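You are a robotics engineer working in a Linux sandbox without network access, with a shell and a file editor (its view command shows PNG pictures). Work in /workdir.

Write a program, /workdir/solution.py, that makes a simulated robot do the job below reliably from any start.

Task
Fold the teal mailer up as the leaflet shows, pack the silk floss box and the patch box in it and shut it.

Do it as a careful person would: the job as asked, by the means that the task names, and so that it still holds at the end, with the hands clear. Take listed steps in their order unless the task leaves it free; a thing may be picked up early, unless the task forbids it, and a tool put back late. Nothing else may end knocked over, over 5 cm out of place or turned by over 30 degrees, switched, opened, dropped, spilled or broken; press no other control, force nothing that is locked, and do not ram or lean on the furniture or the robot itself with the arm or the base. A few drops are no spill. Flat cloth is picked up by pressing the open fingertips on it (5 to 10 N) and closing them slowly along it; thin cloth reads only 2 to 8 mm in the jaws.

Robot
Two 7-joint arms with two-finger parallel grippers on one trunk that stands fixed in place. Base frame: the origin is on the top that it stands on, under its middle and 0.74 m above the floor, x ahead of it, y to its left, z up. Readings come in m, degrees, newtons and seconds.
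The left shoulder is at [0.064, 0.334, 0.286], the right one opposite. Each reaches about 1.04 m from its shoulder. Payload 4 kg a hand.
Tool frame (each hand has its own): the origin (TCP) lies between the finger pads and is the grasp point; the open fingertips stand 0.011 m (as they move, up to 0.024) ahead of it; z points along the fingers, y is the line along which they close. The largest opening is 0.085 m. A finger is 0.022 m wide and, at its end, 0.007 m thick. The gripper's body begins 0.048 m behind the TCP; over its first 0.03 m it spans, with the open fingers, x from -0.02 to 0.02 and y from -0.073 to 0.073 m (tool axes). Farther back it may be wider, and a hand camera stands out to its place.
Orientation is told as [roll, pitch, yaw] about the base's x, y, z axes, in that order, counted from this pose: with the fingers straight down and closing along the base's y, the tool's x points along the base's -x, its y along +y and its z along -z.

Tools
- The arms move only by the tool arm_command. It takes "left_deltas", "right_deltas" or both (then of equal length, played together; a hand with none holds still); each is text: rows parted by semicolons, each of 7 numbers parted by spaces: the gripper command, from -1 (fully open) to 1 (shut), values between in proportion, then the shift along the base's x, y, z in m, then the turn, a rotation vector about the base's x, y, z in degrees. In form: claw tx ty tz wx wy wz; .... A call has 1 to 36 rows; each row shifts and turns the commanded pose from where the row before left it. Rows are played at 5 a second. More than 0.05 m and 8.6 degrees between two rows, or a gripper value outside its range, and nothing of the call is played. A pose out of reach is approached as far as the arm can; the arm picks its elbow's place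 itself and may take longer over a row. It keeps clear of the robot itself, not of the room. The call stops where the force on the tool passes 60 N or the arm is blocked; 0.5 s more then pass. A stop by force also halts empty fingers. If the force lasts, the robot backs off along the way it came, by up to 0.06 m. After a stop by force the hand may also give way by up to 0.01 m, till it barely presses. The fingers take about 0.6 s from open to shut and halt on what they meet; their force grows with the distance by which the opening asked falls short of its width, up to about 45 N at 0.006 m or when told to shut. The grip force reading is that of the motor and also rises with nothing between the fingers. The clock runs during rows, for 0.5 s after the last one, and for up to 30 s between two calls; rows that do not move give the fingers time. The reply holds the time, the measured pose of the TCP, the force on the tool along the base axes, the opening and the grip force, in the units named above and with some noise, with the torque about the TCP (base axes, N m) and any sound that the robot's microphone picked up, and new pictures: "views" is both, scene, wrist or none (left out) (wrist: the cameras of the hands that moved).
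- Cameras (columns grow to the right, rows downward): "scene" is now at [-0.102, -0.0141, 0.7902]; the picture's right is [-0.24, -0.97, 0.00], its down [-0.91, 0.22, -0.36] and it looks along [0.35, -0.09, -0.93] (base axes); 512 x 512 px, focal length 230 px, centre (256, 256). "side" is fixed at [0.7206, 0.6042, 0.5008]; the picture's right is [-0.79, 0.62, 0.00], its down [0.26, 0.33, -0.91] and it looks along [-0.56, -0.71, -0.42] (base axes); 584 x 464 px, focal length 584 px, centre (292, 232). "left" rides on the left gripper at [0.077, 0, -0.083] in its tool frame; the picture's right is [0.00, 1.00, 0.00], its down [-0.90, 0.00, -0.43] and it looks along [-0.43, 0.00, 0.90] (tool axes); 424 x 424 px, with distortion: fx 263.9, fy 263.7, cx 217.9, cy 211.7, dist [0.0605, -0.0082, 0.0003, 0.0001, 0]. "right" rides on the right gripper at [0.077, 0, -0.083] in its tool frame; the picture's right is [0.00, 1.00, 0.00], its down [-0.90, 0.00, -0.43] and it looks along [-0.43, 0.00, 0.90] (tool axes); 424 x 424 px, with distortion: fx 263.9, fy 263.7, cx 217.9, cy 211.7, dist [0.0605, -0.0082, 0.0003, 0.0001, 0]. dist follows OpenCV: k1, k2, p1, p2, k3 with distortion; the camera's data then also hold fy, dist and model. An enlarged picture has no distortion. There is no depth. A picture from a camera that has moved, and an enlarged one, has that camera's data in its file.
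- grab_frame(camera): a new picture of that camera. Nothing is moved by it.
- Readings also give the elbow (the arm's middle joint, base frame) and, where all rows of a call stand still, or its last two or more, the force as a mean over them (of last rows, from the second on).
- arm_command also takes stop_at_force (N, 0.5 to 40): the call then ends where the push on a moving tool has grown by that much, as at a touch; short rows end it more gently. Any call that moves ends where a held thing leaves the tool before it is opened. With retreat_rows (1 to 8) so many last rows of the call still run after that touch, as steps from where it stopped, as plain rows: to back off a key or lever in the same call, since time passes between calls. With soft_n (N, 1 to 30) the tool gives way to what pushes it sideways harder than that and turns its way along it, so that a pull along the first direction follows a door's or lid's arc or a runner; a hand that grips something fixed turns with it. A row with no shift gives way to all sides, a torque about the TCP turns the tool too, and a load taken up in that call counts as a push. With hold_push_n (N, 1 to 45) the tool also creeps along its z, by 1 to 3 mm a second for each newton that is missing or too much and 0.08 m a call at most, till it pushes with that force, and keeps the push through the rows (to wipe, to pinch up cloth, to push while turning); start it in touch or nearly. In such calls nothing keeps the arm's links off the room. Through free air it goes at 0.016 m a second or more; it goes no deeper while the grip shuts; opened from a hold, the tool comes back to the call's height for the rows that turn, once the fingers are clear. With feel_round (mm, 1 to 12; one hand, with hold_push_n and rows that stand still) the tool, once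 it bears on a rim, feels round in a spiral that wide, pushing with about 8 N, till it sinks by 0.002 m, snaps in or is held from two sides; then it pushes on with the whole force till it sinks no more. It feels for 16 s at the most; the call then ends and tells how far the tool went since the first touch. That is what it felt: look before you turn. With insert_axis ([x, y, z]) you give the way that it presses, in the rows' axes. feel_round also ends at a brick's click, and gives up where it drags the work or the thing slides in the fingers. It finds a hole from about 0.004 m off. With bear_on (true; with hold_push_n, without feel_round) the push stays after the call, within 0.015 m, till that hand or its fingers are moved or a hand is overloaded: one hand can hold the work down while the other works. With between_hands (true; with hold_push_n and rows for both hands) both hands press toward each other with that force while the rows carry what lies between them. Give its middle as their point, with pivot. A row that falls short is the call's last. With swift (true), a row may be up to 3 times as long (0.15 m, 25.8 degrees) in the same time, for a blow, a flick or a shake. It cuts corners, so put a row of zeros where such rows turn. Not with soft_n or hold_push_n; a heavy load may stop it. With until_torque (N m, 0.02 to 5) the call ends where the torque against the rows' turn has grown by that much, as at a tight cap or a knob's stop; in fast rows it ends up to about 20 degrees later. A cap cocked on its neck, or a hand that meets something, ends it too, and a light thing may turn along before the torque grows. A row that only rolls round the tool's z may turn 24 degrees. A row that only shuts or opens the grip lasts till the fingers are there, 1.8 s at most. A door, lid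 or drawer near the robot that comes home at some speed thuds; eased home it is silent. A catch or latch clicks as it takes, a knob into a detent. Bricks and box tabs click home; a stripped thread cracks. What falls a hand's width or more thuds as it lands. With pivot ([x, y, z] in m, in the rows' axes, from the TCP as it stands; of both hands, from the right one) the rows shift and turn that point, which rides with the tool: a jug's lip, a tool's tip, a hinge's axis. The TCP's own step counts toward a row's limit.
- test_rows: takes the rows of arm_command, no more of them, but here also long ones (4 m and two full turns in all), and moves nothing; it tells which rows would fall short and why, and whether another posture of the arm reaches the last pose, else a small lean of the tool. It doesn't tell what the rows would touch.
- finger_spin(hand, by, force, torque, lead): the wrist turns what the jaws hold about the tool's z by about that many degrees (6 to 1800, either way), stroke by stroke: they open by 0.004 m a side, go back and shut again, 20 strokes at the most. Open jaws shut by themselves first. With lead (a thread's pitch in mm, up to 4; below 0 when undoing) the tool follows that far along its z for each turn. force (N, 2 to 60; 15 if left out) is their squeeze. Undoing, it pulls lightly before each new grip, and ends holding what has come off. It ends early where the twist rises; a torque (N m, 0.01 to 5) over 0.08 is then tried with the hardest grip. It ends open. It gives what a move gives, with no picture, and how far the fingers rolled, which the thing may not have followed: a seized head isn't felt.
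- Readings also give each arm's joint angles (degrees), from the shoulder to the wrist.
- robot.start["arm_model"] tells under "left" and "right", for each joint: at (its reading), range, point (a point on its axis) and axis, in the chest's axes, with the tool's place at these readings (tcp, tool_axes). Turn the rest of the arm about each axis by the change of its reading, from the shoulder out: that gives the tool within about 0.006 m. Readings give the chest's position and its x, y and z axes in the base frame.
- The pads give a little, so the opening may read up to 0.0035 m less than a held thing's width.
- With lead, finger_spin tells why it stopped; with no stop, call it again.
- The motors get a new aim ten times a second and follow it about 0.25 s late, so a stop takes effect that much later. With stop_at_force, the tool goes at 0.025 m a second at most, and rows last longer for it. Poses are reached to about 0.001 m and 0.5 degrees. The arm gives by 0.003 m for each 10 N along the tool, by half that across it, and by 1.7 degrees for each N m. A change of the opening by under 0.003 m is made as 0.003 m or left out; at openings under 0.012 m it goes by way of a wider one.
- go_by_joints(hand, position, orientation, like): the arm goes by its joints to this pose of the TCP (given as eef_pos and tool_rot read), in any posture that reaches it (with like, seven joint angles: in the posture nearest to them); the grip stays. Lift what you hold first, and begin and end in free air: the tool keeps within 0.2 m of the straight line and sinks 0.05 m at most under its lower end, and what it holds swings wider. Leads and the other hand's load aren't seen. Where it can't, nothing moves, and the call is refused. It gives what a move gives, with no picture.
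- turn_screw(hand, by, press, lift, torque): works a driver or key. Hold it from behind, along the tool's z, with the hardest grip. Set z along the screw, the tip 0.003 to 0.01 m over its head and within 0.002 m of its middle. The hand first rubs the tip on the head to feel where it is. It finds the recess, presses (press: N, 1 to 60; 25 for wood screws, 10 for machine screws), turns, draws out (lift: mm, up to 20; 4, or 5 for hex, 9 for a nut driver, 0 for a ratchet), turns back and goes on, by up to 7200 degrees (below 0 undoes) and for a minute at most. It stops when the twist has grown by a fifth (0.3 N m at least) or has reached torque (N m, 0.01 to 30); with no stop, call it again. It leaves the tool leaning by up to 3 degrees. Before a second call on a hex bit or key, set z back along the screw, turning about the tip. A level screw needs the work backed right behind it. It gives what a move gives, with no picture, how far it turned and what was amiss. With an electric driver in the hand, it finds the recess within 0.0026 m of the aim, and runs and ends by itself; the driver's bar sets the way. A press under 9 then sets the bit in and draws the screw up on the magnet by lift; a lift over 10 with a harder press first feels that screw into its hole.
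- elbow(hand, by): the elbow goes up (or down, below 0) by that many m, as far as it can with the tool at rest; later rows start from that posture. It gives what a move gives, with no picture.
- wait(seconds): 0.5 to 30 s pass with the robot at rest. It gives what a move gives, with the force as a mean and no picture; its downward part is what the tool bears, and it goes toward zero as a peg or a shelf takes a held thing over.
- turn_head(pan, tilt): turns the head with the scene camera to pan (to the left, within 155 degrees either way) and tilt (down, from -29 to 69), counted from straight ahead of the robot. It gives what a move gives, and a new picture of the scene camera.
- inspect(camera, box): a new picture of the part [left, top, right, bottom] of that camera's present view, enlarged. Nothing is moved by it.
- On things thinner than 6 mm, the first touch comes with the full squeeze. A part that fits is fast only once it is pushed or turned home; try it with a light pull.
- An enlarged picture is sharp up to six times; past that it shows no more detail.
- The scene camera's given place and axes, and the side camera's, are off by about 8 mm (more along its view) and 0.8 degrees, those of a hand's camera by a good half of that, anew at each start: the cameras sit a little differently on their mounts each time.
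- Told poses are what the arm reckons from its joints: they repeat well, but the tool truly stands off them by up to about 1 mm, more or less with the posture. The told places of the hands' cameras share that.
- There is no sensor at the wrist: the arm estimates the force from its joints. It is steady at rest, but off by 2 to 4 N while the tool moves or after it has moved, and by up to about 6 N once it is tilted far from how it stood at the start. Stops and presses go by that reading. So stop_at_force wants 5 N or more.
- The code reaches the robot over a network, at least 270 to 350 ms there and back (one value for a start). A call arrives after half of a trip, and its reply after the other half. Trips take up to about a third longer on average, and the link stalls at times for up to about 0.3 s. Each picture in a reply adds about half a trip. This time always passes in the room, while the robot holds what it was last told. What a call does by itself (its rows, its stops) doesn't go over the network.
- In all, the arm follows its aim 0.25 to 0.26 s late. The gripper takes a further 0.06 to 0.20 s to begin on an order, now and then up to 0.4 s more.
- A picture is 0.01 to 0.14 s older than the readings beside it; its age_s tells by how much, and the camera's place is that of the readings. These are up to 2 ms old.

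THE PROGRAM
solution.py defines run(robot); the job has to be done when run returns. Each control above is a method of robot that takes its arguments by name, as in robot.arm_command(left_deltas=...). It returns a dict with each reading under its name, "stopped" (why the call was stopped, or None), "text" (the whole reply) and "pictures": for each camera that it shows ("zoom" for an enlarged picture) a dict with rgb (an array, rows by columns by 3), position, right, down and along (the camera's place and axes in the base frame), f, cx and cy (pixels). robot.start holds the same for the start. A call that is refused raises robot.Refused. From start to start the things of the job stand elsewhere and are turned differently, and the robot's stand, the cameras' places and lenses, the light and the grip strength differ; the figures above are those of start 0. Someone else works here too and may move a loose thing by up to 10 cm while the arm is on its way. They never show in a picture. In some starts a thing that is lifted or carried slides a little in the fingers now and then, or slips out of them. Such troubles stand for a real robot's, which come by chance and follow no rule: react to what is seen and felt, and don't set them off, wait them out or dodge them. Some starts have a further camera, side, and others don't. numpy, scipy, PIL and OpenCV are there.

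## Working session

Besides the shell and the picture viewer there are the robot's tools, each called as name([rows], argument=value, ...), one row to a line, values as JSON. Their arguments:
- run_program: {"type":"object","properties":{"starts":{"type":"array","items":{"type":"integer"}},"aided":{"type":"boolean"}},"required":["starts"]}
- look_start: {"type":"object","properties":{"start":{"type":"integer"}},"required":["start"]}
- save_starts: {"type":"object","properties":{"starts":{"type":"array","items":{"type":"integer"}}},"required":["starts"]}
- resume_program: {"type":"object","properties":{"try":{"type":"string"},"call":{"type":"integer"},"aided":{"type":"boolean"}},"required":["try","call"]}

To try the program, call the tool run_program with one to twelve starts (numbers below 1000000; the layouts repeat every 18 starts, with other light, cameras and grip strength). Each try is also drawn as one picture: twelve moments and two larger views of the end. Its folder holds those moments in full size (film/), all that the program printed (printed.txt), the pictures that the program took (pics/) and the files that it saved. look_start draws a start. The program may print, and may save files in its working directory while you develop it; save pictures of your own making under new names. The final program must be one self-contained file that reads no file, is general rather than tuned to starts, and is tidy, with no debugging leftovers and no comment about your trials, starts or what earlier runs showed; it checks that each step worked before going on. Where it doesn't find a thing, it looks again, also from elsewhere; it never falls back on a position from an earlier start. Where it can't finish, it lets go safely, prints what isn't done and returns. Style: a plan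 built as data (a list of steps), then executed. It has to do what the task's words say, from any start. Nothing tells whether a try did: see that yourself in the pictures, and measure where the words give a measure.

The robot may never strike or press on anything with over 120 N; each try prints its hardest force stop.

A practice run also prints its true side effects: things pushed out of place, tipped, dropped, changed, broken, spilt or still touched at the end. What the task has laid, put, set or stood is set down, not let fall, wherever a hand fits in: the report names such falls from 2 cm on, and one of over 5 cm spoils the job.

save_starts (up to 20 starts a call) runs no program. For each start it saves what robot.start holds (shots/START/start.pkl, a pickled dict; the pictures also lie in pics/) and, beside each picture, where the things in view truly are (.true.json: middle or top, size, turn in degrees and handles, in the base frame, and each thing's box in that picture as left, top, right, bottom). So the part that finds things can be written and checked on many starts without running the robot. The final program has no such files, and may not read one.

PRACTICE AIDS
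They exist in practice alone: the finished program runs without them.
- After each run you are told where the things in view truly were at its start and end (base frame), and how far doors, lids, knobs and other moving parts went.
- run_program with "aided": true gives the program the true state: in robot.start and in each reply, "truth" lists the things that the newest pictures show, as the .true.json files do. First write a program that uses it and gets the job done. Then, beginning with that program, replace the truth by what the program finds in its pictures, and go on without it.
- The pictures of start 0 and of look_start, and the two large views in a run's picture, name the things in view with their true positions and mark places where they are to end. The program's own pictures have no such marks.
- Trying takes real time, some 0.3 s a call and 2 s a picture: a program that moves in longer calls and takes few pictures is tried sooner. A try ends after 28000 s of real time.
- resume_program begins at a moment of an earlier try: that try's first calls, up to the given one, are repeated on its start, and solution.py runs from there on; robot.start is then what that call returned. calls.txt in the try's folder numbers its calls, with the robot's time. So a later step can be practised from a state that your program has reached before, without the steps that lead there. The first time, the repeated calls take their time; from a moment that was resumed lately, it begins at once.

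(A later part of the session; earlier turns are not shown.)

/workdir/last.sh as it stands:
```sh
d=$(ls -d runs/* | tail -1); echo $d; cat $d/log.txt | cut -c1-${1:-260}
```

resume_program(try="062_start9", call=98, aided=true)

```text
start 9: the program crashed; ended at 618 s after 209 calls; force stops 0; side effects: none; picture: runs/065_start9/film.png
truly, at the start (base frame, m): teal mailer middle [0.107, 0.148, 0.002], turned -175.0 degrees; silk floss box middle [0.166, -0.272, 0.008], turned -117.0 degrees; teal mailer inside top [0.107, 0.144, 0.003], turned -175.0 degrees; patch box middle [0.184, 0.39, 0.008], turned -107.0 degrees; teal mailer left inner wall middle [0.281, 0.162, 0.002], turned to -0.0 degrees (shut 90.0, open 0.0); teal mailer left wall top middle [0.25, 0.159, 0.002], turned to -0.0 degrees (shut 90.0, open 0.0); teal mailer left back ear middle [0.213, 0.082, 0.002], turned to 0.0 degrees (shut 90.0, open 0.0); teal mailer left outer wall middle [0.219, 0.157, 0.002], turned to -0.0 degrees (shut 90.0, open 0.0); teal mailer left lid wing middle [0.211, 0.006, 0.002], turned to 0.0 degrees (shut 90.0, open 0.0); teal mailer left front ear middle [0.201, 0.23, 0.002], turned to -0.0 degrees (shut 90.0, open 0.0); teal mailer back wall middle [0.113, 0.072, 0.002], turned to -0.0 degrees (shut 90.0, open 0.0)
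truly, at the end (base frame, m): teal mailer middle [0.197, 0.033, 0.002], turned 120.0 degrees; silk floss box middle [0.172, -0.283, 0.008], turned -122.0 degrees; teal mailer inside top [0.194, 0.031, 0.003], turned 120.0 degrees; patch box middle [0.184, 0.39, 0.008], turned -107.0 degrees; teal mailer tuck flap middle [0.162, 0.013, 0.173], turned to 25.0 degrees (shut 90.0, open 0.0); teal mailer left lid wing middle [0.2, -0.072, 0.104], turned to 1.1 degrees (shut 90.0, open 0.0); teal mailer right lid wing middle [0.107, 0.088, 0.104], turned to 0.4 degrees (shut 90.0, open 0.0); teal mailer right inner wall middle [0.149, 0.116, 0.063], turned to 77.2 degrees (shut 90.0, open 0.0); teal mailer lid middle [0.154, 0.008, 0.104], turned to 1.3 degrees (shut 90.0, open 0.0); teal mailer right wall top middle [0.137, 0.138, 0.049], turned to 29.2 degrees (shut 90.0, open 0.0); teal mailer right front ear middle [0.18, 0.116, 0.029], turned to 88.6 degrees (shut 90.0, open 0.0); teal mailer front wall middle [0.238, 0.057, 0.03], turned to 90.0 degrees (shut 90.0, open 0.0); teal mailer left inner wall middle [0.285, -0.118, 0.003], turned to -0.0 degrees (shut 90.0, open 0.0); teal mailer left back ear middle [0.214, -0.051, 0.029], turned to 85.3 degrees (shut 90.0, open 0.0); teal mailer right outer wall middle [0.146, 0.121, 0.023], turned to 49.9 degrees (shut 90.0, open 0.0); teal mailer left wall top middle [0.269, -0.091, 0.002], turned to 0.9 degrees (shut 90.0, open 0.0)
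truly, parts that move: teal mailer left inner wall turns from 90 (shut) to 0 (open) degrees: -0 at the start, -0 to -0 on the way, -0 at the end; teal mailer left wall top turns from 90 (shut) to 0 (open) degrees: -0 at the start, -0 to 1.3 on the way, 0.9 at the end; teal mailer left back ear turns from 90 (shut) to 0 (open) degrees: 0 at the start, -11 to 161.4 on the way, 85.3 at the end; teal mailer left outer wall turns from 90 (shut) to 0 (open) degrees: -0 at the start, -0 to 0.8 on the way, 0.6 at the end; teal mailer left lid wing turns from 90 (shut) to 0 (open) degrees: 0 at the start, 0 to 1.3 on the way, 1.1 at the end; teal mailer left front ear turns from 90 (shut) to 0 (open) degrees: -0 at the start, -43 to 162.5 on the way, 81.4 at the end; teal mailer back wall turns from 90 (shut) to 0 (open) degrees: -0 at the start, -0 to 92.9 on the way, 87.8 at the end; teal mailer tuck flap turns from 90 (shut) to 0 (open) degrees: 25.4 at the start, 22.3 to 25.4 on the way, 25 at the end
Traceback (most recent call last):
  File "solution.py", line 1253, in run
    go(robot,'flick front',s=-1,folds=dict(back=88,tuck=25))
    ~~^^^^^^^^^^^^^^^^^^^^^^^^^^^^^^^^^^^^^^^^^^^^^^^^^^^^^^
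  File "solution.py", line 1251, in go
    print('==',name,job.robot.n); f(job); job.look(); dbg(job,'done')
                                  ~^^^^^
  File "solution.py", line 1173, in lift_inner_wall
    flick(job, ("inner", s),
    ~~~~~^^^^^^^^^^^^^^^^^^^
  File "solution.py", line 900, in flick
    with holding(job, *flick_options(job, flap, spots)) as (side, path):
         ~~~~~~~^^^^^^^^^^^^^^^^^^^^^^^^^^^^^^^^^^^^^^^
  File "solution.py", line 854, in holding
    raise Failure("the hands cannot both reach the mailer")
<run_path>.Failure: the hands cannot both reach the mailer
```

```bash
cd /workdir; sh last.sh 230
```

```text
runs/065_start9
== flick front 7
hold right [-0.0702  0.0028  0.006 ] [-0.31  0.48 -0.82] [-0.9 -0.5  0. ] work [-0.062  -0.1265  0.03  ] [ 0.  0. -1.]
[13 225s] peak: front=54 back=87 tuck=25 be+=-11 be-=-11 | [0.19, 0.032, 0.002] 120  lag [-0.  -6.8  3. ] gap 0.0000 slack 27 room 0.038
[15 227s] worked: front=24 back=87 tuck=25 be+=-11 be-=-11 | [0.19, 0.032, 0.002] 120  lag [ 0.2 -0.4  0.4] gap 0.0000 slack 32 room 0.060
[21 236s] done: front=24 back=87? tuck=25 be+=-11 be-=-11 | [0.191, 0.032, 0.002] 120  
== front 21
hold right [-0.0819  0.0281  0.0086] [-0.5   0.28 -0.82] [ 0.8  0.5 -0.3] work [-0.035  -0.1223  0.0461] [-0.43 -0.25 -0.87]
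[28 265s] peak: front=148 back=86 tuck=25 fe+=-28 be+=-11? fe-=-28 be-=-11 | [0.189, 0.032, 0.002] 121  lag [ 0.3 -4.   8.1] gap 0.0000 slack 27 room 0.016
[30 286s] held: front=150 back=86 tuck=25 fe+=-43 be+=-11? fe-=-43 be-=-11 | [0.189, 0.031, 0.002] 121  lag [ 0.  -2.3  5.9] gap 0.0000 slack 27 room 0.016
[33 292s] worked: front=90 back=86 tuck=25 fe+=-23 be+=-11 fe-=-23 be-=-11 | [0.189, 0.031, 0.002] 121  lag [ 0.2 -0.2  0.2] gap 0.0000 slack 35 room 0.042
[39 302s] done: front=90 back=86? tuck=25 fe+=-23 be+=-11? fe-=-23 be-=-11 | [0.189, 0.031, 0.002] 121  
== be1 39
hold left [ 0.0604 -0.0046  0.0065] [-0.27 -0.14 -0.95] [ 0.8  0.5 -0.3] work [-0.1224  0.1113  0.0698] [-0.62  0.34 -0.71]
[46 320s] peak: front=90 back=77 tuck=25? fe+=-23 be+=-11 fe-=-23 be-=161 | [0.189, 0.031, 0.002] 121  lag [ 0.  -0.7  0.4] gap 0.0000 slack 31 room 0.007
[49 325s] worked: front=90 back=76 tuck=25? fe+=-23 be+=-11 fe-=-23 be-=86 | [0.189, 0.031, 0.002] 121  lag [-0.9 -0.   0.7] gap 0.0000 slack 33 room 0.079
[55 332s] done: front=90 back=76? tuck=25 fe+=-23 be+=-11? fe-=-23 be-=86 | [0.189, 0.031, 0.002] 121  
== fe1 55
hold left [ 0.0647 -0.018   0.0043] [ 0.12  0.12 -0.98] [-0.5  0.9  0. ] work [-0.1315 -0.0818  0.0674] [ 0.  0. -1.]
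TIGHT left -0.0014 [0.2667 0.1879 0.3236] [0.1681 0.0928 0.0581]
[63 359s] peak: front=78 back=76 tuck=25? fe+=-23 be+=-11 fe-=162 be-=86 | [0.189, 0.031, 0.002] 121  lag [-0.6 -0.4  0.8] gap 0.0000 slack 14 room 0.006
[66 364s] worked: front=77 back=76 tuck=25? fe+=-23 be+=-11 fe-=86 be-=86 | [0.189, 0.031, 0.002] 121  lag [-1.2 -0.2  0.4] gap 0.0000 slack 22 room 0.066
[73 379s] done: front=77 back=76? tuck=25 fe+=-23 be+=-11? fe-=86 be-=86 | [0.189, 0.031, 0.002] 121  
== draw2 73
draw left 0 0.038
[76 386s] pinched: front=77 back=76 tuck=24 fe+=-23 be+=-11 fe-=86 be-=86 | [0.187, 0.03, 0.002] 121  lag [0.1 0.  0.3] gap 0.0027 slack 27 room 0.075
[78 390s] drawn: front=77 back=93 tuck=25 fe+=-23 be+=-11 fe-=86 be-=85 | [0.191, -0.029, 0.002] 60  lag [ 0.1 -0.9 -0.1] gap 0.0027 slack 34 room 0.028
[84 398s] done: front=77 back=88? tuck=25 fe+=-23 be+=-11 fe-=86 be-=85 | [0.191, -0.03, 0.002] 60  
== be2 84
hold right [-0.0465 -0.0051  0.0081] [-0.41  0.14 -0.9 ] [ 0.8 -0.5 -0.4] work [0.1225 0.1078 0.0741] [-0.61 -0.35 -0.71]
[91 415s] peak: front=77 back=78 tuck=25? fe+=-23 be+=162 fe-=82 be-=85 | [0.191, -0.03, 0.002] 60  lag [-0.2  0.4 -0.3] gap 0.0000 slack 31 room 0.005
[94 419s] worked: front=77 back=78 tuck=25? fe+=-23 be+=85 fe-=82 be-=85 | [0.191, -0.03, 0.002] 60  lag [0.8 0.  0.2] gap 0.0000 slack 33 room 0.063
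[100 426s] done: front=77 back=78? tuck=25 fe+=-23 be+=85 fe-=82 be-=85 | [0.191, -0.03, 0.002] 60  
== fe2 100
hold right [-0.065  -0.018   0.0043] [ 0.12 -0.12 -0.98] [-0.5 -0.9  0. ] work [ 0.1298 -0.0916  0.0601] [ 0.  0. -1.]
[108 452s] peak: front=72 back=78 tuck=25? fe+=172 be+=85 fe-=82 be-=85 | [0.191, -0.03, 0.002] 60  lag [ 0.3  0.2 -0.1] gap 0.0000 slack 16 room 0.011
[111 456s] worked: front=73 back=78 tuck=25? fe+=91 be+=85 fe-=82 be-=85 | [0.191, -0.029, 0.002] 60  lag [0.4 0.1 0.5] gap 0.0000 slack 23 room 0.070
[118 470s] done: front=73 back=78? tuck=25 fe+=91 be+=85 fe-=82 be-=85 | [0.191, -0.029, 0.002] 60  
== right front 118
[122 479s] pinched: front=93 back=78 tuck=25? fe+=91 be+=85 fe-=82 be-=85 | [0.192, -0.029, 0.002] 60 1 lag [ 0.4 -0.   0.7] gap 0.0027 slack 14 room 0.083
[128 486s] done: front=90 back=78? tuck=25 fe+=91 be+=85 fe-=82 be-=85 | [0.192, -0.029, 0.002] 60  
== right back 128
draw right 0 0.04
[131 493s] pinched: front=90 back=77 tuck=25 fe+=91 be+=85 fe-=82 be-=85 | [0.192, -0.028, 0.003] 60 2 lag [ 0.1 -0.5  0.5] gap 0.0027 slack 28 room 0.076
[133 496s] drawn: front=90 back=93 tuck=24 fe+=91 be+=85 fe-=82 be-=85 | [0.19, -0.03, 0.002] 60  lag [-0.1 -0.6  0.2] gap 0.0027 slack 26 room 0.115
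[139 503s] done: front=90 back=88? tuck=25 fe+=91 be+=85 fe-=82 be-=85 | [0.19, -0.03, 0.002] 60  
== inner2 139
hold right [ 0.1203 -0.0183  0.007 ] [-0.24  0.37 -0.9 ] [-0.5 -0.8 -0.2] work [ 0.2237 -0.022   0.03  ] [ 0.  0. -1.]
[145 520s] peak: front=90 back=87 tuck=25 fe+=91 be+=85 t+=3 i+=56 fe-=82 be-=85 | [0.188, -0.032, 0.002] 60  lag [ 4.5 -1.1  3.3] gap 0.0000 slack 15 room 0.027
[147 522s] worked: front=90 back=87 tuck=25 fe+=91 be+=85 i+=26 fe-=82 be-=85 | [0.188, -0.032, 0.002] 60  lag [ 0.8 -0.1  0. ] gap 0.0000 slack 17 room 0.040
[153 531s] done: front=90 back=87? tuck=25 fe+=91 be+=85 i+=26 fe-=82 be-=85 | [0.188, -0.032, 0.002] 60  
== roll2 153
hold right [-0.0465  0.0099  0.0081] [-0.41  0.14 -0.9 ] [ 0.8 -0.5 -0.4] work [ 0.2195 -0.      0.0433] [-0.25 -0.43 -0.87]
[160 554s] raised: front=90 back=87 tuck=25? fe+=91 be+=87 o+=75 t+=4 i+=31 fe-=82 be-=85 | [0.188, -0.032, 0.002] 60  lag [ 1.2 -0.5  0.1] gap 0.0000 slack 15 room 0.063
[162 556s] roll: front=90 back=87 tuck=25? fe+=91 be+=90 o+=90 t+=5 i+=34 fe-=81 be-=85 | [0.188, -0.032, 0.002] 60  lag [ 0.6 -0.8 -0.3] gap 0.0000 slack 18 room 0.036
[164 558s] roll: front=90 back=87 tuck=25? fe+=91 be+=90 o+=90 t+=13 i+=50 fe-=81 be-=85 | [0.188, -0.032, 0.002] 60  lag [ 1.3 -1.   1.1] gap 0.0149 slack 17 room 0.034
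[166 560s] roll: front=90 back=87 tuck=25? fe+=91 be+=90 o+=90 t+=21 i+=59 fe-=81 be-=85 | [0.188, -0.032, 0.002] 60  lag [ 1.8 -1.1  2.7] gap 0.0235 slack 19 room 0.024
[168 562s] roll: front=90 back=86 tuck=25? fe+=91 be+=90 o+=90 t+=23 i+=74 fe-=81 be-=85 | [0.188, -0.032, 0.002] 60  lag [ 1.3 -0.8  3.2] gap 0.0240 slack 18 room 0.023
[170 563s] roll: front=90 back=86 tuck=25? fe+=91 be+=90 o+=90 t+=25 i+=93 fe-=81 be-=85 | [0.188, -0.032, 0.002] 60  lag [ 0.6 -0.8  2.9] gap 0.0240 slack 17 room 0.023
[172 564s] roll: front=90 back=86 tuck=25? fe+=91 be+=88 o+=83 t+=22 i+=108 fe-=81 be-=85 | [0.188, -0.032, 0.002] 60  lag [-0.3 -1.   1.6] gap 0.0240 slack 16 room 0.022
[174 568s] close (0.072, 0.035, 0.03): front=90 back=87 tuck=25? fe+=89 be+=89 o+=87 t+=20 i+=122 fe-=81 be-=85 | [0.186, -0.032, 0.002] 61  lag [ 3.6 -0.2  3.6] gap 0.0300 slack 13 room 0.010
[176 570s] close (0.072, 0.016, 0.03): front=90 back=87 lid=2 tuck=25? fe+=90 be+=90 o+=90 t+=21 i+=136 fe-=81 be-=85 | [0.185, -0.032, 0.002] 62  lag [ 2.5 -1.1  3.5] gap 0.0300 slack 10 room 0.005
[178 573s] close (0.076, 0.016, 0.022): front=90 back=87 lid=2 tuck=25? fe+=90 be+=90 o+=90 t+=31 i+=132 fe-=81 be-=85 | [0.184, -0.032, 0.002] 62  lag [-0.9 -0.6  1.9] gap 0.0227 slack 10 room 0.007
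[180 574s] close (0.079, 0.016, 0.016): front=90 back=87 lid=2 tuck=25? fe+=90 be+=90 o+=91 t+=42 i+=128 fe-=81 be-=85 | [0.185, -0.032, 0.002] 62  lag [-2.7 -0.7  0.7] gap 0.0167 slack 9 room 0.009
[182 577s] close (0.081, 0.008, 0.0125): front=90 back=87 lid=2? tuck=25? fe+=90 be+=90 o+=91 t+=54 i+=124 fe-=81 be-=85 | [0.185, -0.031, 0.002] 62  lag [-2.4 -1.5  1.2] gap 0.0132 slack 8 room 0.009
[184 579s] close (0.086, 0.006, 0.0125): front=90 back=87 lid=2? tuck=25? fe+=90 be+=90 o+=90 t+=58 i+=121 fe-=81 be-=85 | [0.185, -0.031, 0.002] 62  lag [-4.2 -1.5  1.6] gap 0.0135 slack 7 room 0.011
[187 582s] open: front=90 back=87 tuck=25? fe+=89 be+=86 o+=52 t+=29 i+=77 fe-=81 be-=85 | [0.185, -0.03, 0.002] 62  lag [ 0.6 -0.2  0.1] gap 0.0297 slack 22 room 0.024
[190 587s] pressed: front=90 back=86 tuck=25? fe+=89 be+=86 o+=51 t+=32 i+=90 fe-=81 be-=85 | [0.185, -0.031, 0.002] 62  lag [ 0.7 -1.   8.9] gap 0.0000 slack 16 room 0.018
[192 589s] worked: front=90 back=87 tuck=25? fe+=89 be+=85 o+=50 t+=29 i+=77 fe-=81 be-=85 | [0.186, -0.031, 0.002] 62  lag [ 0.7 -0.2 -0.4] gap 0.0000 slack 23 room 0.022
[198 596s] done: front=90 back=87? tuck=22 fe+=89 be+=85 o+=50 t+=29 i+=77 fe-=81 be-=85 | [0.186, -0.031, 0.002] 62  
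== draw3 198
draw right 0 0.059
[201 604s] pinched: front=90 back=92 lid=2 tuck=22 fe+=89 be+=88 o+=50? t+=29 i+=77 fe-=81 be-=85 | [0.187, -0.032, 0.002] 62  lag [ 0.1 -0.5  0.7] gap 0.0027 slack 26 room 0.111
[203 608s] drawn: front=90 back=90 tuck=25 fe+=89 be+=86 o+=50? t+=29 i+=77 fe-=81 be-=85 | [0.197, 0.033, 0.002] 120  lag [-0.3 -0.1  0.8] gap 0.0027 slack 37 room 0.037
[209 616s] done: front=90 back=88? tuck=25 fe+=89 be+=86? o+=50 t+=29 i+=77 fe-=81? be-=85 | [0.197, 0.033, 0.002] 120  
== inner1 209
```

```bash
cd /workdir; for r in 053 054; do echo == $r; cat runs/$r*/log.txt | cut -c1-200 | sed 's/front=[0-9]* back=[0-9]*?* //' | tail -22; done; tail -45 runs/054*/solution.py
```

```text
== 053
[1 310s] start: front=65.4 back=63.6 fe+=-13.0 fe-=89.2 be-=89.2 o-=89.5 t-=69.9 i-=108.6 | [0.177, 0.03, 0.002] 116  
[3 314s] lean 0 x 0.0800 z 0.006 g 0.013 F [1. 1. 1.] grip 0: front=65.4 back=63.6 fe+=-13.0 fe-=89.2 be-=89.2 o-=89.5 t-=70.0 i-=108.5 | [0.177, 0.03, 0.002] 116  lag [-0.2  0.2 -0.5] gap 0.0127 slac
[4 315s] lean 0 x 0.0815 z 0.006 g 0.013 F [2. 1. 1.] grip 0: front=65.4 back=63.6 fe+=-13.0 fe-=89.2 be-=89.2 o-=89.5 t-=70.0 i-=108.5 | [0.177, 0.03, 0.002] 116  lag [ 1.   0.4 -0.5] gap 0.0127 slac
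[5 316s] lean 0 x 0.0830 z 0.006 g 0.013 F [6. 1. 1.] grip 2: front=65.4 back=63.6 fe+=-13.0 fe-=89.1 be-=89.2 o-=89.5 t-=69.9 i-=108.7 | [0.177, 0.03, 0.002] 116  lag [ 1.5  0.5 -0.5] gap 0.0132 slac
[6 318s] lean 0 x 0.0845 z 0.006 g 0.013 F [5. 0. 0.] grip 1: front=65.4 back=63.6 fe+=-13.0 fe-=89.2 be-=89.2 o-=89.6 t-=71.2 i-=108.9 | [0.177, 0.029, 0.002] 116  lag [ 1.6  0.2 -0.4] gap 0.0132 sla
[7 319s] lean 0 x 0.0860 z 0.006 g 0.013 F [ 8.  0. -1.] grip 3: front=65.4 back=63.6 fe+=-13.0 fe-=89.2 be-=89.2 o-=89.6 t-=71.3 i-=108.9 | [0.177, 0.029, 0.002] 116  lag [ 2.6  0.2 -0.4] gap 0.0135 
0
[8 320s] open: front=65.4 back=63.6 fe+=-13.0 fe-=89.1 be-=89.1 o-=89.4 t-=72.4 i-=106.5 | [0.177, 0.029, 0.002] 116  lag [ 0.  -0.2  0. ] gap 0.0305 slack 6 room 0.010
[10 328s] wait: front=65.4 back=63.6 fe+=-13.0 fe-=89.1 be-=89.1 o-=89.4 t-=73.5 i-=105.5 | [0.177, 0.029, 0.002] 116  
[11 334s] wait: front=65.4 back=63.6 fe+=-12.9 fe-=89.1 be-=89.1 o-=89.3 t-=73.8 i-=105.2 | [0.177, 0.029, 0.002] 116  
== 054
[1 322s] start: front=65.4 back=63.6 fe+=-13.0 fe-=89.1 be-=89.1 o-=89.4 t-=73.0 i-=106.0 | [0.177, 0.029, 0.002] 116  
[2 324s] x 0.079 z 0.075 g 0.000 F [-1. -0. -1.] grip 33: front=65.4 back=63.6 fe+=-13.0 fe-=89.1 be-=89.1 o-=89.4 t-=73.1 i-=105.8 | [0.177, 0.029, 0.002] 116  lag [-0.2 -0.2  0.1] gap 0.0000 slack 2
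[3 326s] x 0.079 z 0.064 g 0.000 F [-1. -2. -0.] grip 33: front=65.4 back=63.6 fe+=-13.0 fe-=89.1 be-=89.1 o-=89.4 t-=73.3 i-=105.7 | [0.177, 0.029, 0.002] 116  lag [ 0.4 -0.4 -0.4] gap 0.0000 slack 2
[4 327s] x 0.079 z 0.061 g 0.000 F [-1. -2.  1.] grip 30: front=65.4 back=63.6 fe+=-13.0 fe-=89.0 be-=89.0 o-=89.3 t-=74.4 i-=104.6 | [0.177, 0.029, 0.002] 116  lag [ 0.2 -0.4 -0.4] gap 0.0000 slack 2
   ! 5 ['heard: click']
[5 328s] x 0.079 z 0.059 g 0.000 F [-1. -1.  3.] grip 31: front=65.4 back=63.6 fe+=-13.0 fe-=89.0 be-=88.9 o-=89.1 t-=80.9 i-=98.3 | [0.177, 0.029, 0.002] 116  lag [ 0.5 -0.5  1. ] gap 0.0000 slack 27
[6 330s] x 0.079 z 0.057 g 0.000 F [-0. -1.  7.] grip 30: front=65.4 back=63.6 fe+=-13.0 fe-=88.9 be-=88.9 o-=89.1 t-=80.9 i-=98.3 | [0.177, 0.029, 0.002] 116  lag [ 0.5 -0.4  2.8] gap 0.0000 slack 27
[7 331s] x 0.079 z 0.055 g 0.000 F [-0. -0. 12.] grip 30: front=65.4 back=63.6 fe+=-13.0 fe-=88.9 be-=88.9 o-=89.0 t-=84.4 i-=94.8 | [0.177, 0.029, 0.002] 116  lag [ 0.7 -0.4  4.3] gap 0.0000 slack 26
[8 332s] x 0.079 z 0.052 g 0.000 F [-1.  0. 18.] grip 30: front=65.4 back=63.6 fe+=-12.9 fe-=89.0 be-=88.9 o-=89.1 t-=89.8 i-=89.5 | [0.177, 0.029, 0.002] 116  lag [ 0.8 -0.2  7. ] gap 0.0000 slack 26
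[9 333s] x 0.079 z 0.049 g 0.000 F [-2.  2. 26.] grip 30: front=65.4 back=63.6 fe+=-12.9 fe-=89.0 be-=88.9 o-=89.1 t-=90.4 i-=88.9 | [0.178, 0.029, 0.002] 116  lag [ 0.9 -0.2  9.8] gap 0.0000 slack 26
[10 334s] end: front=65.4 back=63.6 fe+=-12.9 fe-=88.9 be-=88.9 o-=89.0 t-=89.5 i-=89.8 | [0.178, 0.029, 0.002] 116  
[11 340s] wait: front=65.4 back=63.6 fe+=-12.9 fe-=88.9 be-=88.9 o-=89.0 t-=89.5 i-=89.8 | [0.178, 0.029, 0.002] 116  
[12 346s] wait: front=65.4 back=63.6 fe+=-12.9 fe-=88.9 be-=88.9 o-=89.0 t-=89.5 i-=89.8 | [0.178, 0.029, 0.002] 116  
[13 346s] end: front=65.4 back=63.6 fe+=-12.9 fe-=88.9 be-=88.9 o-=89.0 t-=89.5 i-=89.8 | [0.178, 0.029, 0.002] 116  
def rolling_pose(mailer, s, outer, top, inner, along, lean, gap, aside):
    """The finger nearer the middle bears on the inner wall, so far along it from its crease."""
    now = mailer.folded({("outer", s): outer, ("top", s): top, ("inner", s): inner})
    R = turn(cross(UP, s * mailer.x) * lean) @ attitude(-mailer.y, aside)
    outward, _, inward = (now.placings()["inner", s][0] * [s, 1, 1]).T
    finger = -np.sign(R[:, 1] @ mailer.x * s)
    middle = finger * (gap + PAD_THICKNESS) / 2
    points = finger_points(R, gap, [finger]) - middle * R[:, 1]
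    lead = (points[points @ outward < INNER - along + 0.002] @ inward).max()
    touch = now.on(("inner", s), s * (INNER_X + along), 0, -CARD / 2)
    return tip_at(touch - lead * inward, R, gap, y=middle)


def roll_over_path(mailer, s, aside):
    bent = mailer.folds["inner", s]
    stages = ((0, 0, bent, 0.040, 30, 0), (10, 3, bent + 6, 0.036, 30, 0),
              (25, 6, bent + 13, 0.036, 30, 0), (40, 9, 40, 0.037, 30, 0),
              (58, 10, 42, 0.038, 30, 0), (78, 10, 42, 0.039, 25, 0),
              (58, 5, 30, 0.039, 30, 0), (32, 0, 15, 0.036, 33, 0), (30, 0, 15, 0.013, 35, 0),
              (55, 3, 26, 0.012, 25, 0), (75, 4, 28, 0.012, 12, 0), (92, 5, 30, 0.012, 5, 0),
              (93, 20, 40, 0.011, 5, 0.015), (93, 40, 43, 0.010, 0, 0.024),
              (92, 60, 45, 0.009, 0, 0.024), (91, 80, 47, 0.008, 0, 0.024),
              (91, 100, 50, 0.008, 0, 0.024))
    path = [above_table(rolling_pose(mailer, s, *stage, aside)) for stage in stages]
    return [shifted(path[0], 0.025 * s * mailer.x + up * UP) for up in (0.04, 0)] + path


def roll_over(job, s):
    mailer = job.mailer
    spots = [mailer.at(-s * x, y, CARD) for x in (0.055, 0.045) for y in (0, -0.015)]
    return ((roll_over_path(mailer, s, -aside * mailer.y), spots) for aside in (0, 10, 20)), [mailer]


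def run(robot):
    job=Job(robot); rig=job.rig; job.table_edge=0.28
    job.robot.grab_frame(camera='side'); m=job.look(); dbg(job,'start')
    s=-1; side='right'; R=attitude(-m.y,10*-m.y)
    def go(x,z,g,n=2,tag=''):
        rig.move(side,[standing(m.at(s*x,0,z),R,g)]*n,0.004 if z<0.07 else 0.03); dbg(job,'x %.3f z %.3f g %.3f F %s grip %.0f'%(x,z,g,(m.axes.T@rig.reading[side+'_contact_force']).round(),rig.reading[side+'_grip_force']),side)
    go(0.079,0.075,0.0); go(0.079,0.064,0.0)
    for z in (0.061,0.059,0.057,0.055,0.052,0.049): go(0.079,z,0.0)
    rig.withdraw(side,0.03*UP); dbg(job,'end')
    for i in range(2):
        r=job.robot.wait(seconds=5); dbg(job,'wait')
    job.robot.zoom('side',m.at(s*0.07,0,0.03),0.16); dbg(job,'end')
```

```bash
cd /workdir; for r in 050 051 052; do echo == $r; cat runs/$r*/log.txt | cut -c1-230 | sed 's/front=[0-9.]* back=[0-9.]*?* //; s/fe+=[-0-9.?]* //; s/fe-=.*be-=[0-9.?]* //; s/slack.*//' | tail -24; done; tail -22 runs/052*/solution.py; head -3 runs/053*/calls.txt; grep -n "resum" runs/053*/* -I | head
```

```text
== 050
[1 299s] start: o-=88.7 t-=90.6 i-=67.4 | [0.177, 0.03, 0.002] 116  
[2 301s] x 0.072 z 0.030 g 0.030 F [-1. -1.  1.] grip 0: o-=87.6 t-=86.7 i-=58.7 | [0.177, 0.03, 0.002] 116  lag [-0.1 -0.2 -0.4] gap 0.0308 
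[3 304s] x 0.072 z 0.015 g 0.030 F [-0. -0.  1.] grip 1: o-=88.1 t-=90.9 i-=64.7 | [0.177, 0.03, 0.002] 116  lag [ 0.3  0.2 -0.6] gap 0.0308 
[4 305s] x 0.076 z 0.016 g 0.022 F [ 2. -0.  1.] grip 2: o-=88.4 t-=90.5 i-=73.2 | [0.178, 0.029, 0.002] 116  lag [-0.1 -0.2 -0.5] gap 0.0224 
   ! 5 ['stopped in row 3 (right hand): the held thing left the tool; the commanded pose is now the measured one']
[6 309s] x 0.079 z 0.018 g 0.016 F [-0. -0. -0.] grip 0: o-=89.5 t-=70.0 i-=108.6 | [0.177, 0.03, 0.002] 116  lag [0.  0.3 0.4] gap 0.0157 
[7 310s] x 0.082 z 0.020 g 0.013 F [-1.  0.  0.] grip 0: o-=89.5 t-=69.9 i-=108.6 | [0.177, 0.03, 0.002] 116  lag [0.2 0.  0.3] gap 0.0127 
0
[8 312s] open: o-=89.5 t-=69.9 i-=108.6 | [0.177, 0.03, 0.002] 116  lag [-0.  -0.1 -0.1] gap 0.0348 
[10 319s] wait: o-=55.5 t-=51.2 i-=63.4 | [0.177, 0.03, 0.002] 116  
[11 325s] wait: o-=55.5 t-=51.2 i-=63.4 | [0.177, 0.03, 0.002] 116  
[12 331s] wait: o-=55.5 t-=51.2 i-=63.4 | [0.177, 0.03, 0.002] 116  
== 051
[1 310s] start: o-=89.5 t-=69.9 i-=108.6 | [0.177, 0.03, 0.002] 116  
[2 312s] lean 10 y 0.010 z 0.015 g 0.013 F [-2. -1.  1.] grip 0: o-=89.5 t-=69.9 i-=108.5 | [0.177, 0.03, 0.002] 116  lag [-0.4  0.4 -0.1] gap 0.0127 
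[3 314s] lean 20 y 0.020 z 0.008 g 0.013 F [-0.  0.  1.] grip 0: o-=89.5 t-=69.9 i-=108.5 | [0.177, 0.03, 0.002] 116  lag [-0.5 -0.1  0.3] gap 0.0127 
[4 315s] lean 26 y 0.022 z 0.006 g 0.013 F [-1. -1.  1.] grip 0: o-=89.5 t-=70.0 i-=108.5 | [0.177, 0.03, 0.002] 116  lag [-0.7  0.2 -0.2] gap 0.0127 
[5 316s] lean 30 y 0.025 z 0.005 g 0.013 F [-1. -1.  1.] grip 0: o-=89.5 t-=70.0 i-=108.4 | [0.177, 0.03, 0.002] 116  lag [ 0.2 -0.1 -0.2] gap 0.0127 
[6 318s] lean 34 y 0.025 z 0.005 g 0.013 F [-2. -2. -1.] grip 1: o-=89.4 t-=70.1 i-=107.3 | [0.177, 0.03, 0.002] 116  lag [-0.   0.2  0.1] gap 0.0127 
[7 319s] lean 38 y 0.025 z 0.005 g 0.013 F [-2. -2.  1.] grip 1: o-=89.4 t-=70.2 i-=107.2 | [0.177, 0.029, 0.002] 116  lag [-0.2 -0.6  0. ] gap 0.0127 
[8 320s] lean 42 y 0.025 z 0.005 g 0.013 F [-2.  1.  7.] grip 0: o-=89.4 t-=70.4 i-=106.9 | [0.178, 0.029, 0.002] 116 1 lag [0.3 1.  2.9] gap 0.0127 
[9 322s] lean 46 y 0.025 z 0.005 g 0.013 F [-4.  5. 17.] grip 0: o-=89.3 t-=70.7 i-=106.7 | [0.178, 0.029, 0.004] 116 3 lag [0.2 1.6 5.9] gap 0.0127 
[10 323s] lean 50 y 0.025 z 0.005 g 0.013 F [-3.  4. 25.] grip 1: o-=89.3 t-=70.8 i-=106.5 | [0.178, 0.03, 0.006] 116 6 lag [0.4 0.7 9.7] gap 0.0127 
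0
[12 325s] open: o-=89.7 t-=69.9 i-=107.3 | [0.178, 0.03, 0.005] 117 5 lag [0.3 1.7 1.7] gap 0.0300 
[14 332s] wait: o-=89.3 t-=70.2 i-=105.8 | [0.179, 0.029, 0.002] 117  
[15 338s] wait: o-=89.2 t-=70.2 i-=105.7 | [0.179, 0.029, 0.002] 117  
== 052
[1 327s] start: o-=89.3 t-=70.2 i-=106.7 | [0.179, 0.029, 0.002] 117  
[2 329s] x 0.079 z 0.075 g 0.000 F [-0. -1.  0.] grip 33: o-=89.3 t-=70.2 i-=105.9 | [0.179, 0.029, 0.002] 117  lag [ 0.  -0.1  0.5] gap 0.0000 
[3 331s] x 0.079 z 0.064 g 0.000 F [-1. -1.  2.] grip 33: o-=89.3 t-=70.2 i-=105.9 | [0.179, 0.029, 0.002] 117  lag [-0.4  0.1  0. ] gap 0.0000 
[4 332s] x 0.079 z 0.061 g 0.000 F [1. 0. 3.] grip 30: o-=89.2 t-=70.3 i-=105.7 | [0.179, 0.029, 0.002] 117  lag [ 0.4 -0.2  0.4] gap 0.0000 
[5 333s] x 0.079 z 0.059 g 0.000 F [0. 1. 6.] grip 31: o-=89.2 t-=70.4 i-=105.6 | [0.179, 0.029, 0.002] 117  lag [ 0.4 -0.3  2.2] gap 0.0000 
[6 334s] x 0.079 z 0.057 g 0.000 F [ 1.  1. 11.] grip 30: o-=89.2 t-=70.5 i-=105.4 | [0.179, 0.029, 0.002] 117  lag [ 0.4 -0.3  4. ] gap 0.0000 
[7 336s] x 0.079 z 0.055 g 0.000 F [ 0.  2. 16.] grip 30: o-=89.2 t-=70.7 i-=105.3 | [0.179, 0.029, 0.002] 117  lag [ 0.5 -0.4  5.9] gap 0.0000 
[8 337s] x 0.079 z 0.052 g 0.000 F [-1.  3. 24.] grip 30: o-=89.2 t-=70.8 i-=105.2 | [0.179, 0.029, 0.002] 117  lag [ 0.8 -0.3  8.6] gap 0.0000 
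[9 338s] x 0.079 z 0.049 g 0.000 F [-1.  4. 30.] grip 30: o-=89.2 t-=70.9 i-=105.1 | [0.179, 0.029, 0.002] 117  lag [ 0.8 -0.3 11.5] gap 0.0000 
[10 340s] end: o-=89.2 t-=70.3 i-=105.6 | [0.179, 0.029, 0.002] 117  
[11 346s] wait: o-=89.2 t-=70.3 i-=105.5 | [0.179, 0.029, 0.002] 117  
[12 351s] wait: o-=55.5 t-=51.2 i-=63.6 | [0.179, 0.029, 0.002] 117  
[13 351s] end: o-=55.5 t-=51.2 i-=63.6 | [0.179, 0.029, 0.002] 117  
    path = [above_table(rolling_pose(mailer, s, *stage, aside)) for stage in stages]
    return [shifted(path[0], 0.025 * s * mailer.x + up * UP) for up in (0.04, 0)] + path


def roll_over(job, s):
    mailer = job.mailer
    spots = [mailer.at(-s * x, y, CARD) for x in (0.055, 0.045) for y in (0, -0.015)]
    return ((roll_over_path(mailer, s, -aside * mailer.y), spots) for aside in (0, 10, 20)), [mailer]


def run(robot):
    job=Job(robot); rig=job.rig; job.table_edge=0.28
    job.robot.grab_frame(camera='side'); m=job.look(); dbg(job,'start')
    s=-1; side='right'; R=attitude(-m.y,10*-m.y)
    def go(x,z,g,n=2,tag=''):
        rig.move(side,[standing(m.at(s*x,0,z),R,g)]*n,0.004 if z<0.07 else 0.03); dbg(job,'x %.3f z %.3f g %.3f F %s grip %.0f'%(x,z,g,(m.axes.T@rig.reading[side+'_contact_force']).round(),rig.reading[side+'_grip_force']),side)
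    go(0.079,0.075,0.0); go(0.079,0.064,0.0)
    for z in (0.061,0.059,0.057,0.055,0.052,0.049): go(0.079,z,0.0)
    rig.withdraw(side,0.03*UP); dbg(job,'end')
    for i in range(2):
        r=job.robot.wait(seconds=5); dbg(job,'wait')
    job.robot.zoom('side',m.at(s*0.07,0,0.03),0.16); dbg(job,'end')
1 6.1 s arm_command
2 10.9 s arm_command
3 14.1 s arm_commandgrep: runs/053_start9/film: Is a directory
grep: runs/053_start9/pics: Is a directory
```

```bash
cd /workdir; for r in 046 047 048 049; do echo == $r; cat runs/$r*/log.txt | cut -c1-230 | sed 's/front=[0-9.]* back=[0-9.]*?* //; s/fe+=[-0-9.?]* //; s/slack.*//' | head -24; done | cut -c1-200; diff <(grep -A22 "^def rolling_pose" runs/049*/solution.py) <(grep -A22 "^def rolling_pose" src/h_side.py)
```

```text
== 046
[1 299s] start: fe-=89 be-=89 o-=89 t-=91 i-=67 | [0.177, 0.03, 0.002] 116  
[-0.0758 -0.0002  0.0306]
[2 301s] x 0.072 z 0.030 g 0.030 F [-1. -1.  1.] grip 0: fe-=88 be-=88 o-=88 t-=87 i-=59 | [0.177, 0.03, 0.002] 116  lag [-0.1 -0.2 -0.4] gap 0.0308 
[3 304s] x 0.072 z 0.015 g 0.030 F [-0. -1.  2.] grip 1: fe-=88 be-=88 o-=88 t-=91 i-=65 | [0.177, 0.03, 0.002] 116  lag [-0.   0.2 -0.9] gap 0.0308 
[4 305s] x 0.076 z 0.016 g 0.022 F [ 1. -1. -0.] grip 2: fe-=89 be-=89 o-=88 t-=91 i-=73 | [0.178, 0.029, 0.002] 116  lag [ 0.2  0.  -0.7] gap 0.0224 
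   ! 5 ['stopped in row 3 (right hand): the held thing left the tool; the commanded pose is now the measured one']
[6 309s] x 0.079 z 0.018 g 0.016 F [-0.  0.  0.] grip 0: fe-=89 be-=89 o-=90 t-=70 i-=109 | [0.177, 0.03, 0.002] 116  lag [-0.   0.1 -0.3] gap 0.0165 
[7 310s] x 0.082 z 0.020 g 0.013 F [0. 1. 1.] grip 0: fe-=89 be-=89 o-=90 t-=70 i-=109 | [0.177, 0.03, 0.002] 116  lag [-0.   0.1  0.2] gap 0.0124 
[]
[8 312s] open: fe-=89 be-=89 o-=90 t-=70 i-=109 | [0.177, 0.03, 0.002] 116  lag [0. 0. 0.] gap 0.0305 
[10 314s] end: fe-=89 be-=89 o-=90 t-=70 i-=108 | [0.177, 0.03, 0.002] 116  
== 047
[1 314s] start: fe-=89 be-=89 o-=90 t-=70 i-=108 | [0.177, 0.03, 0.002] 116  
[2 316s] x 0.079 z 0.075 g 0.000 F [ 0. -0.  1.] grip 30: fe-=83 be-=83 o-=56 t-=51 i-=63 | [0.177, 0.03, 0.002] 116  lag [-0.4 -0.1  0.2] gap 0.0000 
[3 318s] x 0.079 z 0.064 g 0.000 F [-2. -1. -0.] grip 30: fe-=83 be-=83 o-=56 t-=51 i-=63 | [0.177, 0.03, 0.002] 116  lag [ 0.   0.1 -0.5] gap 0.0000 
[4 319s] x 0.079 z 0.061 g 0.000 F [-0. -1. -0.] grip 30: fe-=83 be-=83 o-=55 t-=54 i-=64 | [0.177, 0.03, 0.002] 116  lag [ 0.2  0.4 -0.3] gap 0.0000 
[5 321s] x 0.079 z 0.058 g 0.000 F [-1. -0.  7.] grip 30: fe-=84 be-=84 o-=55 t-=53 i-=65 | [0.177, 0.03, 0.002] 116  lag [0.4 0.4 1.9] gap 0.0000 
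[6 322s] x 0.079 z 0.055 g 0.000 F [ 0.  0. 12.] grip 30: fe-=84 be-=84 o-=56 t-=49 i-=69 | [0.177, 0.03, 0.002] 116  lag [0.5 0.3 4.6] gap 0.0000 
[7 323s] x 0.079 z 0.051 g 0.000 F [ 0.  2. 24.] grip 30: fe-=86 be-=86 o-=57 t-=44 i-=75 | [0.177, 0.03, 0.002] 116  lag [ 1.5 -0.1  8.2] gap 0.0000 
time: 323.1
left_eef_pos: [0.1711, 0.0851, 0.0284]
left_tool_rot: [4.5, 8.5, 26.6]
left_contact_force: [0.1, -2.6, 2.7]
left_ft_torque: [0.43, 0.12, 0.1]
left_finger_gap: 0.0
left_grip_force: 32.6
left_joint angles: [54.5, 32.7, -2.3, 134.7, -20.4, 19.3, 116.9]
left_elbow: [0.1961, 0.1479, 0.6399]
right_eef_pos: [0.211, -0.0396, 0.0834]
right_tool_rot: [-0.4, -0.1, -153.8]
right_contact_force: [-2.0, -0.6, 23.8]
right_ft_torque: [-0.12, 0.69, 0.29]
right_finger_gap: 0.0
right_grip_force: 30.5
right_joint angles: [98.5, 31.1, 50.1, 128.0, -40.8, 38.1, 7.4]
right_elbow: [0.0351, -0.1101, 0.6431]
== 048
[1 314s] start: fe-=89.1 be-=89.1 o-=89.5 t-=70.0 i-=108.5 | [0.177, 0.03, 0.002] 116  
[2 316s] wait: fe-=83.2 be-=83.4 o-=55.5 t-=51.3 i-=63.2 | [0.177, 0.03, 0.002] 116  
[]
[3 317s] wait: fe-=83.2 be-=83.4 o-=55.5 t-=51.3 i-=63.2 | [0.177, 0.03, 0.002] 116  
[]
[4 319s] wait: fe-=83.2 be-=83.4 o-=55.5 t-=51.3 i-=63.2 | [0.177, 0.03, 0.002] 116  
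[]
[5 320s] wait: fe-=83.2 be-=83.4 o-=55.5 t-=51.3 i-=63.2 | [0.177, 0.03, 0.002] 116  
[]
[6 321s] wait: fe-=83.2 be-=83.4 o-=55.5 t-=51.3 i-=63.2 | [0.177, 0.03, 0.002] 116  
[]
[7 323s] wait: fe-=83.2 be-=83.4 o-=55.5 t-=51.3 i-=63.2 | [0.177, 0.03, 0.002] 116  
[]
[8 324s] wait: fe-=83.2 be-=83.4 o-=55.5 t-=51.3 i-=63.2 | [0.177, 0.03, 0.002] 116  
[]
[9 325s] wait: fe-=83.2 be-=83.4 o-=55.5 t-=51.3 i-=63.2 | [0.177, 0.03, 0.002] 116  
[]
== 049
[1 299s] start: fe-=88.9 be-=88.7 o-=88.7 t-=90.6 i-=67.4 | [0.177, 0.03, 0.002] 116  
[2 301s] x 0.072 z 0.030 g 0.030 F [-1. -1.  1.] grip 0: fe-=88.2 be-=88.1 o-=87.6 t-=86.7 i-=58.7 | [0.177, 0.03, 0.002] 116  lag [-0.1 -0.2 -0.4] gap 0.0308 
[3 304s] x 0.072 z 0.015 g 0.030 F [-0. -1.  2.] grip 1: fe-=88.4 be-=88.4 o-=88.1 t-=90.9 i-=65.1 | [0.177, 0.03, 0.002] 116  lag [-0.   0.2 -0.9] gap 0.0308 
[4 305s] x 0.076 z 0.016 g 0.022 F [ 1. -2. -0.] grip 2: fe-=88.6 be-=88.6 o-=88.4 t-=90.4 i-=73.3 | [0.178, 0.029, 0.002] 116  lag [ 0.1  0.2 -0.7] gap 0.0224 
[5 306s] x 0.077 z 0.016 g 0.022 F [ 2. -2. -0.] grip 2: fe-=88.6 be-=88.6 o-=88.4 t-=90.4 i-=73.3 | [0.178, 0.029, 0.002] 116  lag [ 0.8  0.4 -0.9] gap 0.0224 
[6 308s] x 0.078 z 0.016 g 0.022 F [ 2. -2.  0.] grip 2: fe-=88.6 be-=88.6 o-=88.4 t-=90.4 i-=73.3 | [0.178, 0.027, 0.002] 116  lag [ 0.3  0.1 -0.5] gap 0.0224 
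[7 309s] x 0.079 z 0.016 g 0.022 F [ 2. -2.  0.] grip 1: fe-=88.6 be-=88.6 o-=88.4 t-=90.4 i-=73.4 | [0.178, 0.027, 0.002] 116  lag [ 1.2  0.3 -0.5] gap 0.0224 
[8 310s] x 0.080 z 0.016 g 0.022 F [ 2. -2.  0.] grip 2: fe-=88.6 be-=88.6 o-=88.4 t-=90.3 i-=73.4 | [0.179, 0.026, 0.002] 116  lag [ 0.6  0.3 -0.2] gap 0.0219 
[9 311s] x 0.081 z 0.016 g 0.022 F [ 2. -3. -0.] grip 2: fe-=88.6 be-=88.6 o-=88.4 t-=90.3 i-=73.5 | [0.179, 0.025, 0.002] 116  lag [ 0.5  0.2 -0.2] gap 0.0219 
[10 313s] x 0.082 z 0.016 g 0.022 F [ 1. -1.  1.] grip 1: fe-=88.6 be-=88.6 o-=88.4 t-=90.2 i-=73.6 | [0.18, 0.023, 0.002] 116  lag [-0.3  0.   0.1] gap 0.0219 
0
[11 314s] open: fe-=88.4 be-=88.4 o-=88.0 t-=89.1 i-=66.7 | [0.18, 0.023, 0.002] 116  lag [-0.   0.2 -0.5] gap 0.0351 
[13 321s] wait: fe-=85.3 be-=85.3 o-=55.5 t-=52.7 i-=41.4 | [0.18, 0.024, 0.002] 116  
[14 327s] wait: fe-=85.2 be-=85.3 o-=55.5 t-=52.7 i-=41.4 | [0.18, 0.024, 0.002] 116  
[15 333s] wait: fe-=85.2 be-=85.3 o-=55.5 t-=52.7 i-=41.4 | [0.18, 0.024, 0.002] 116  
```

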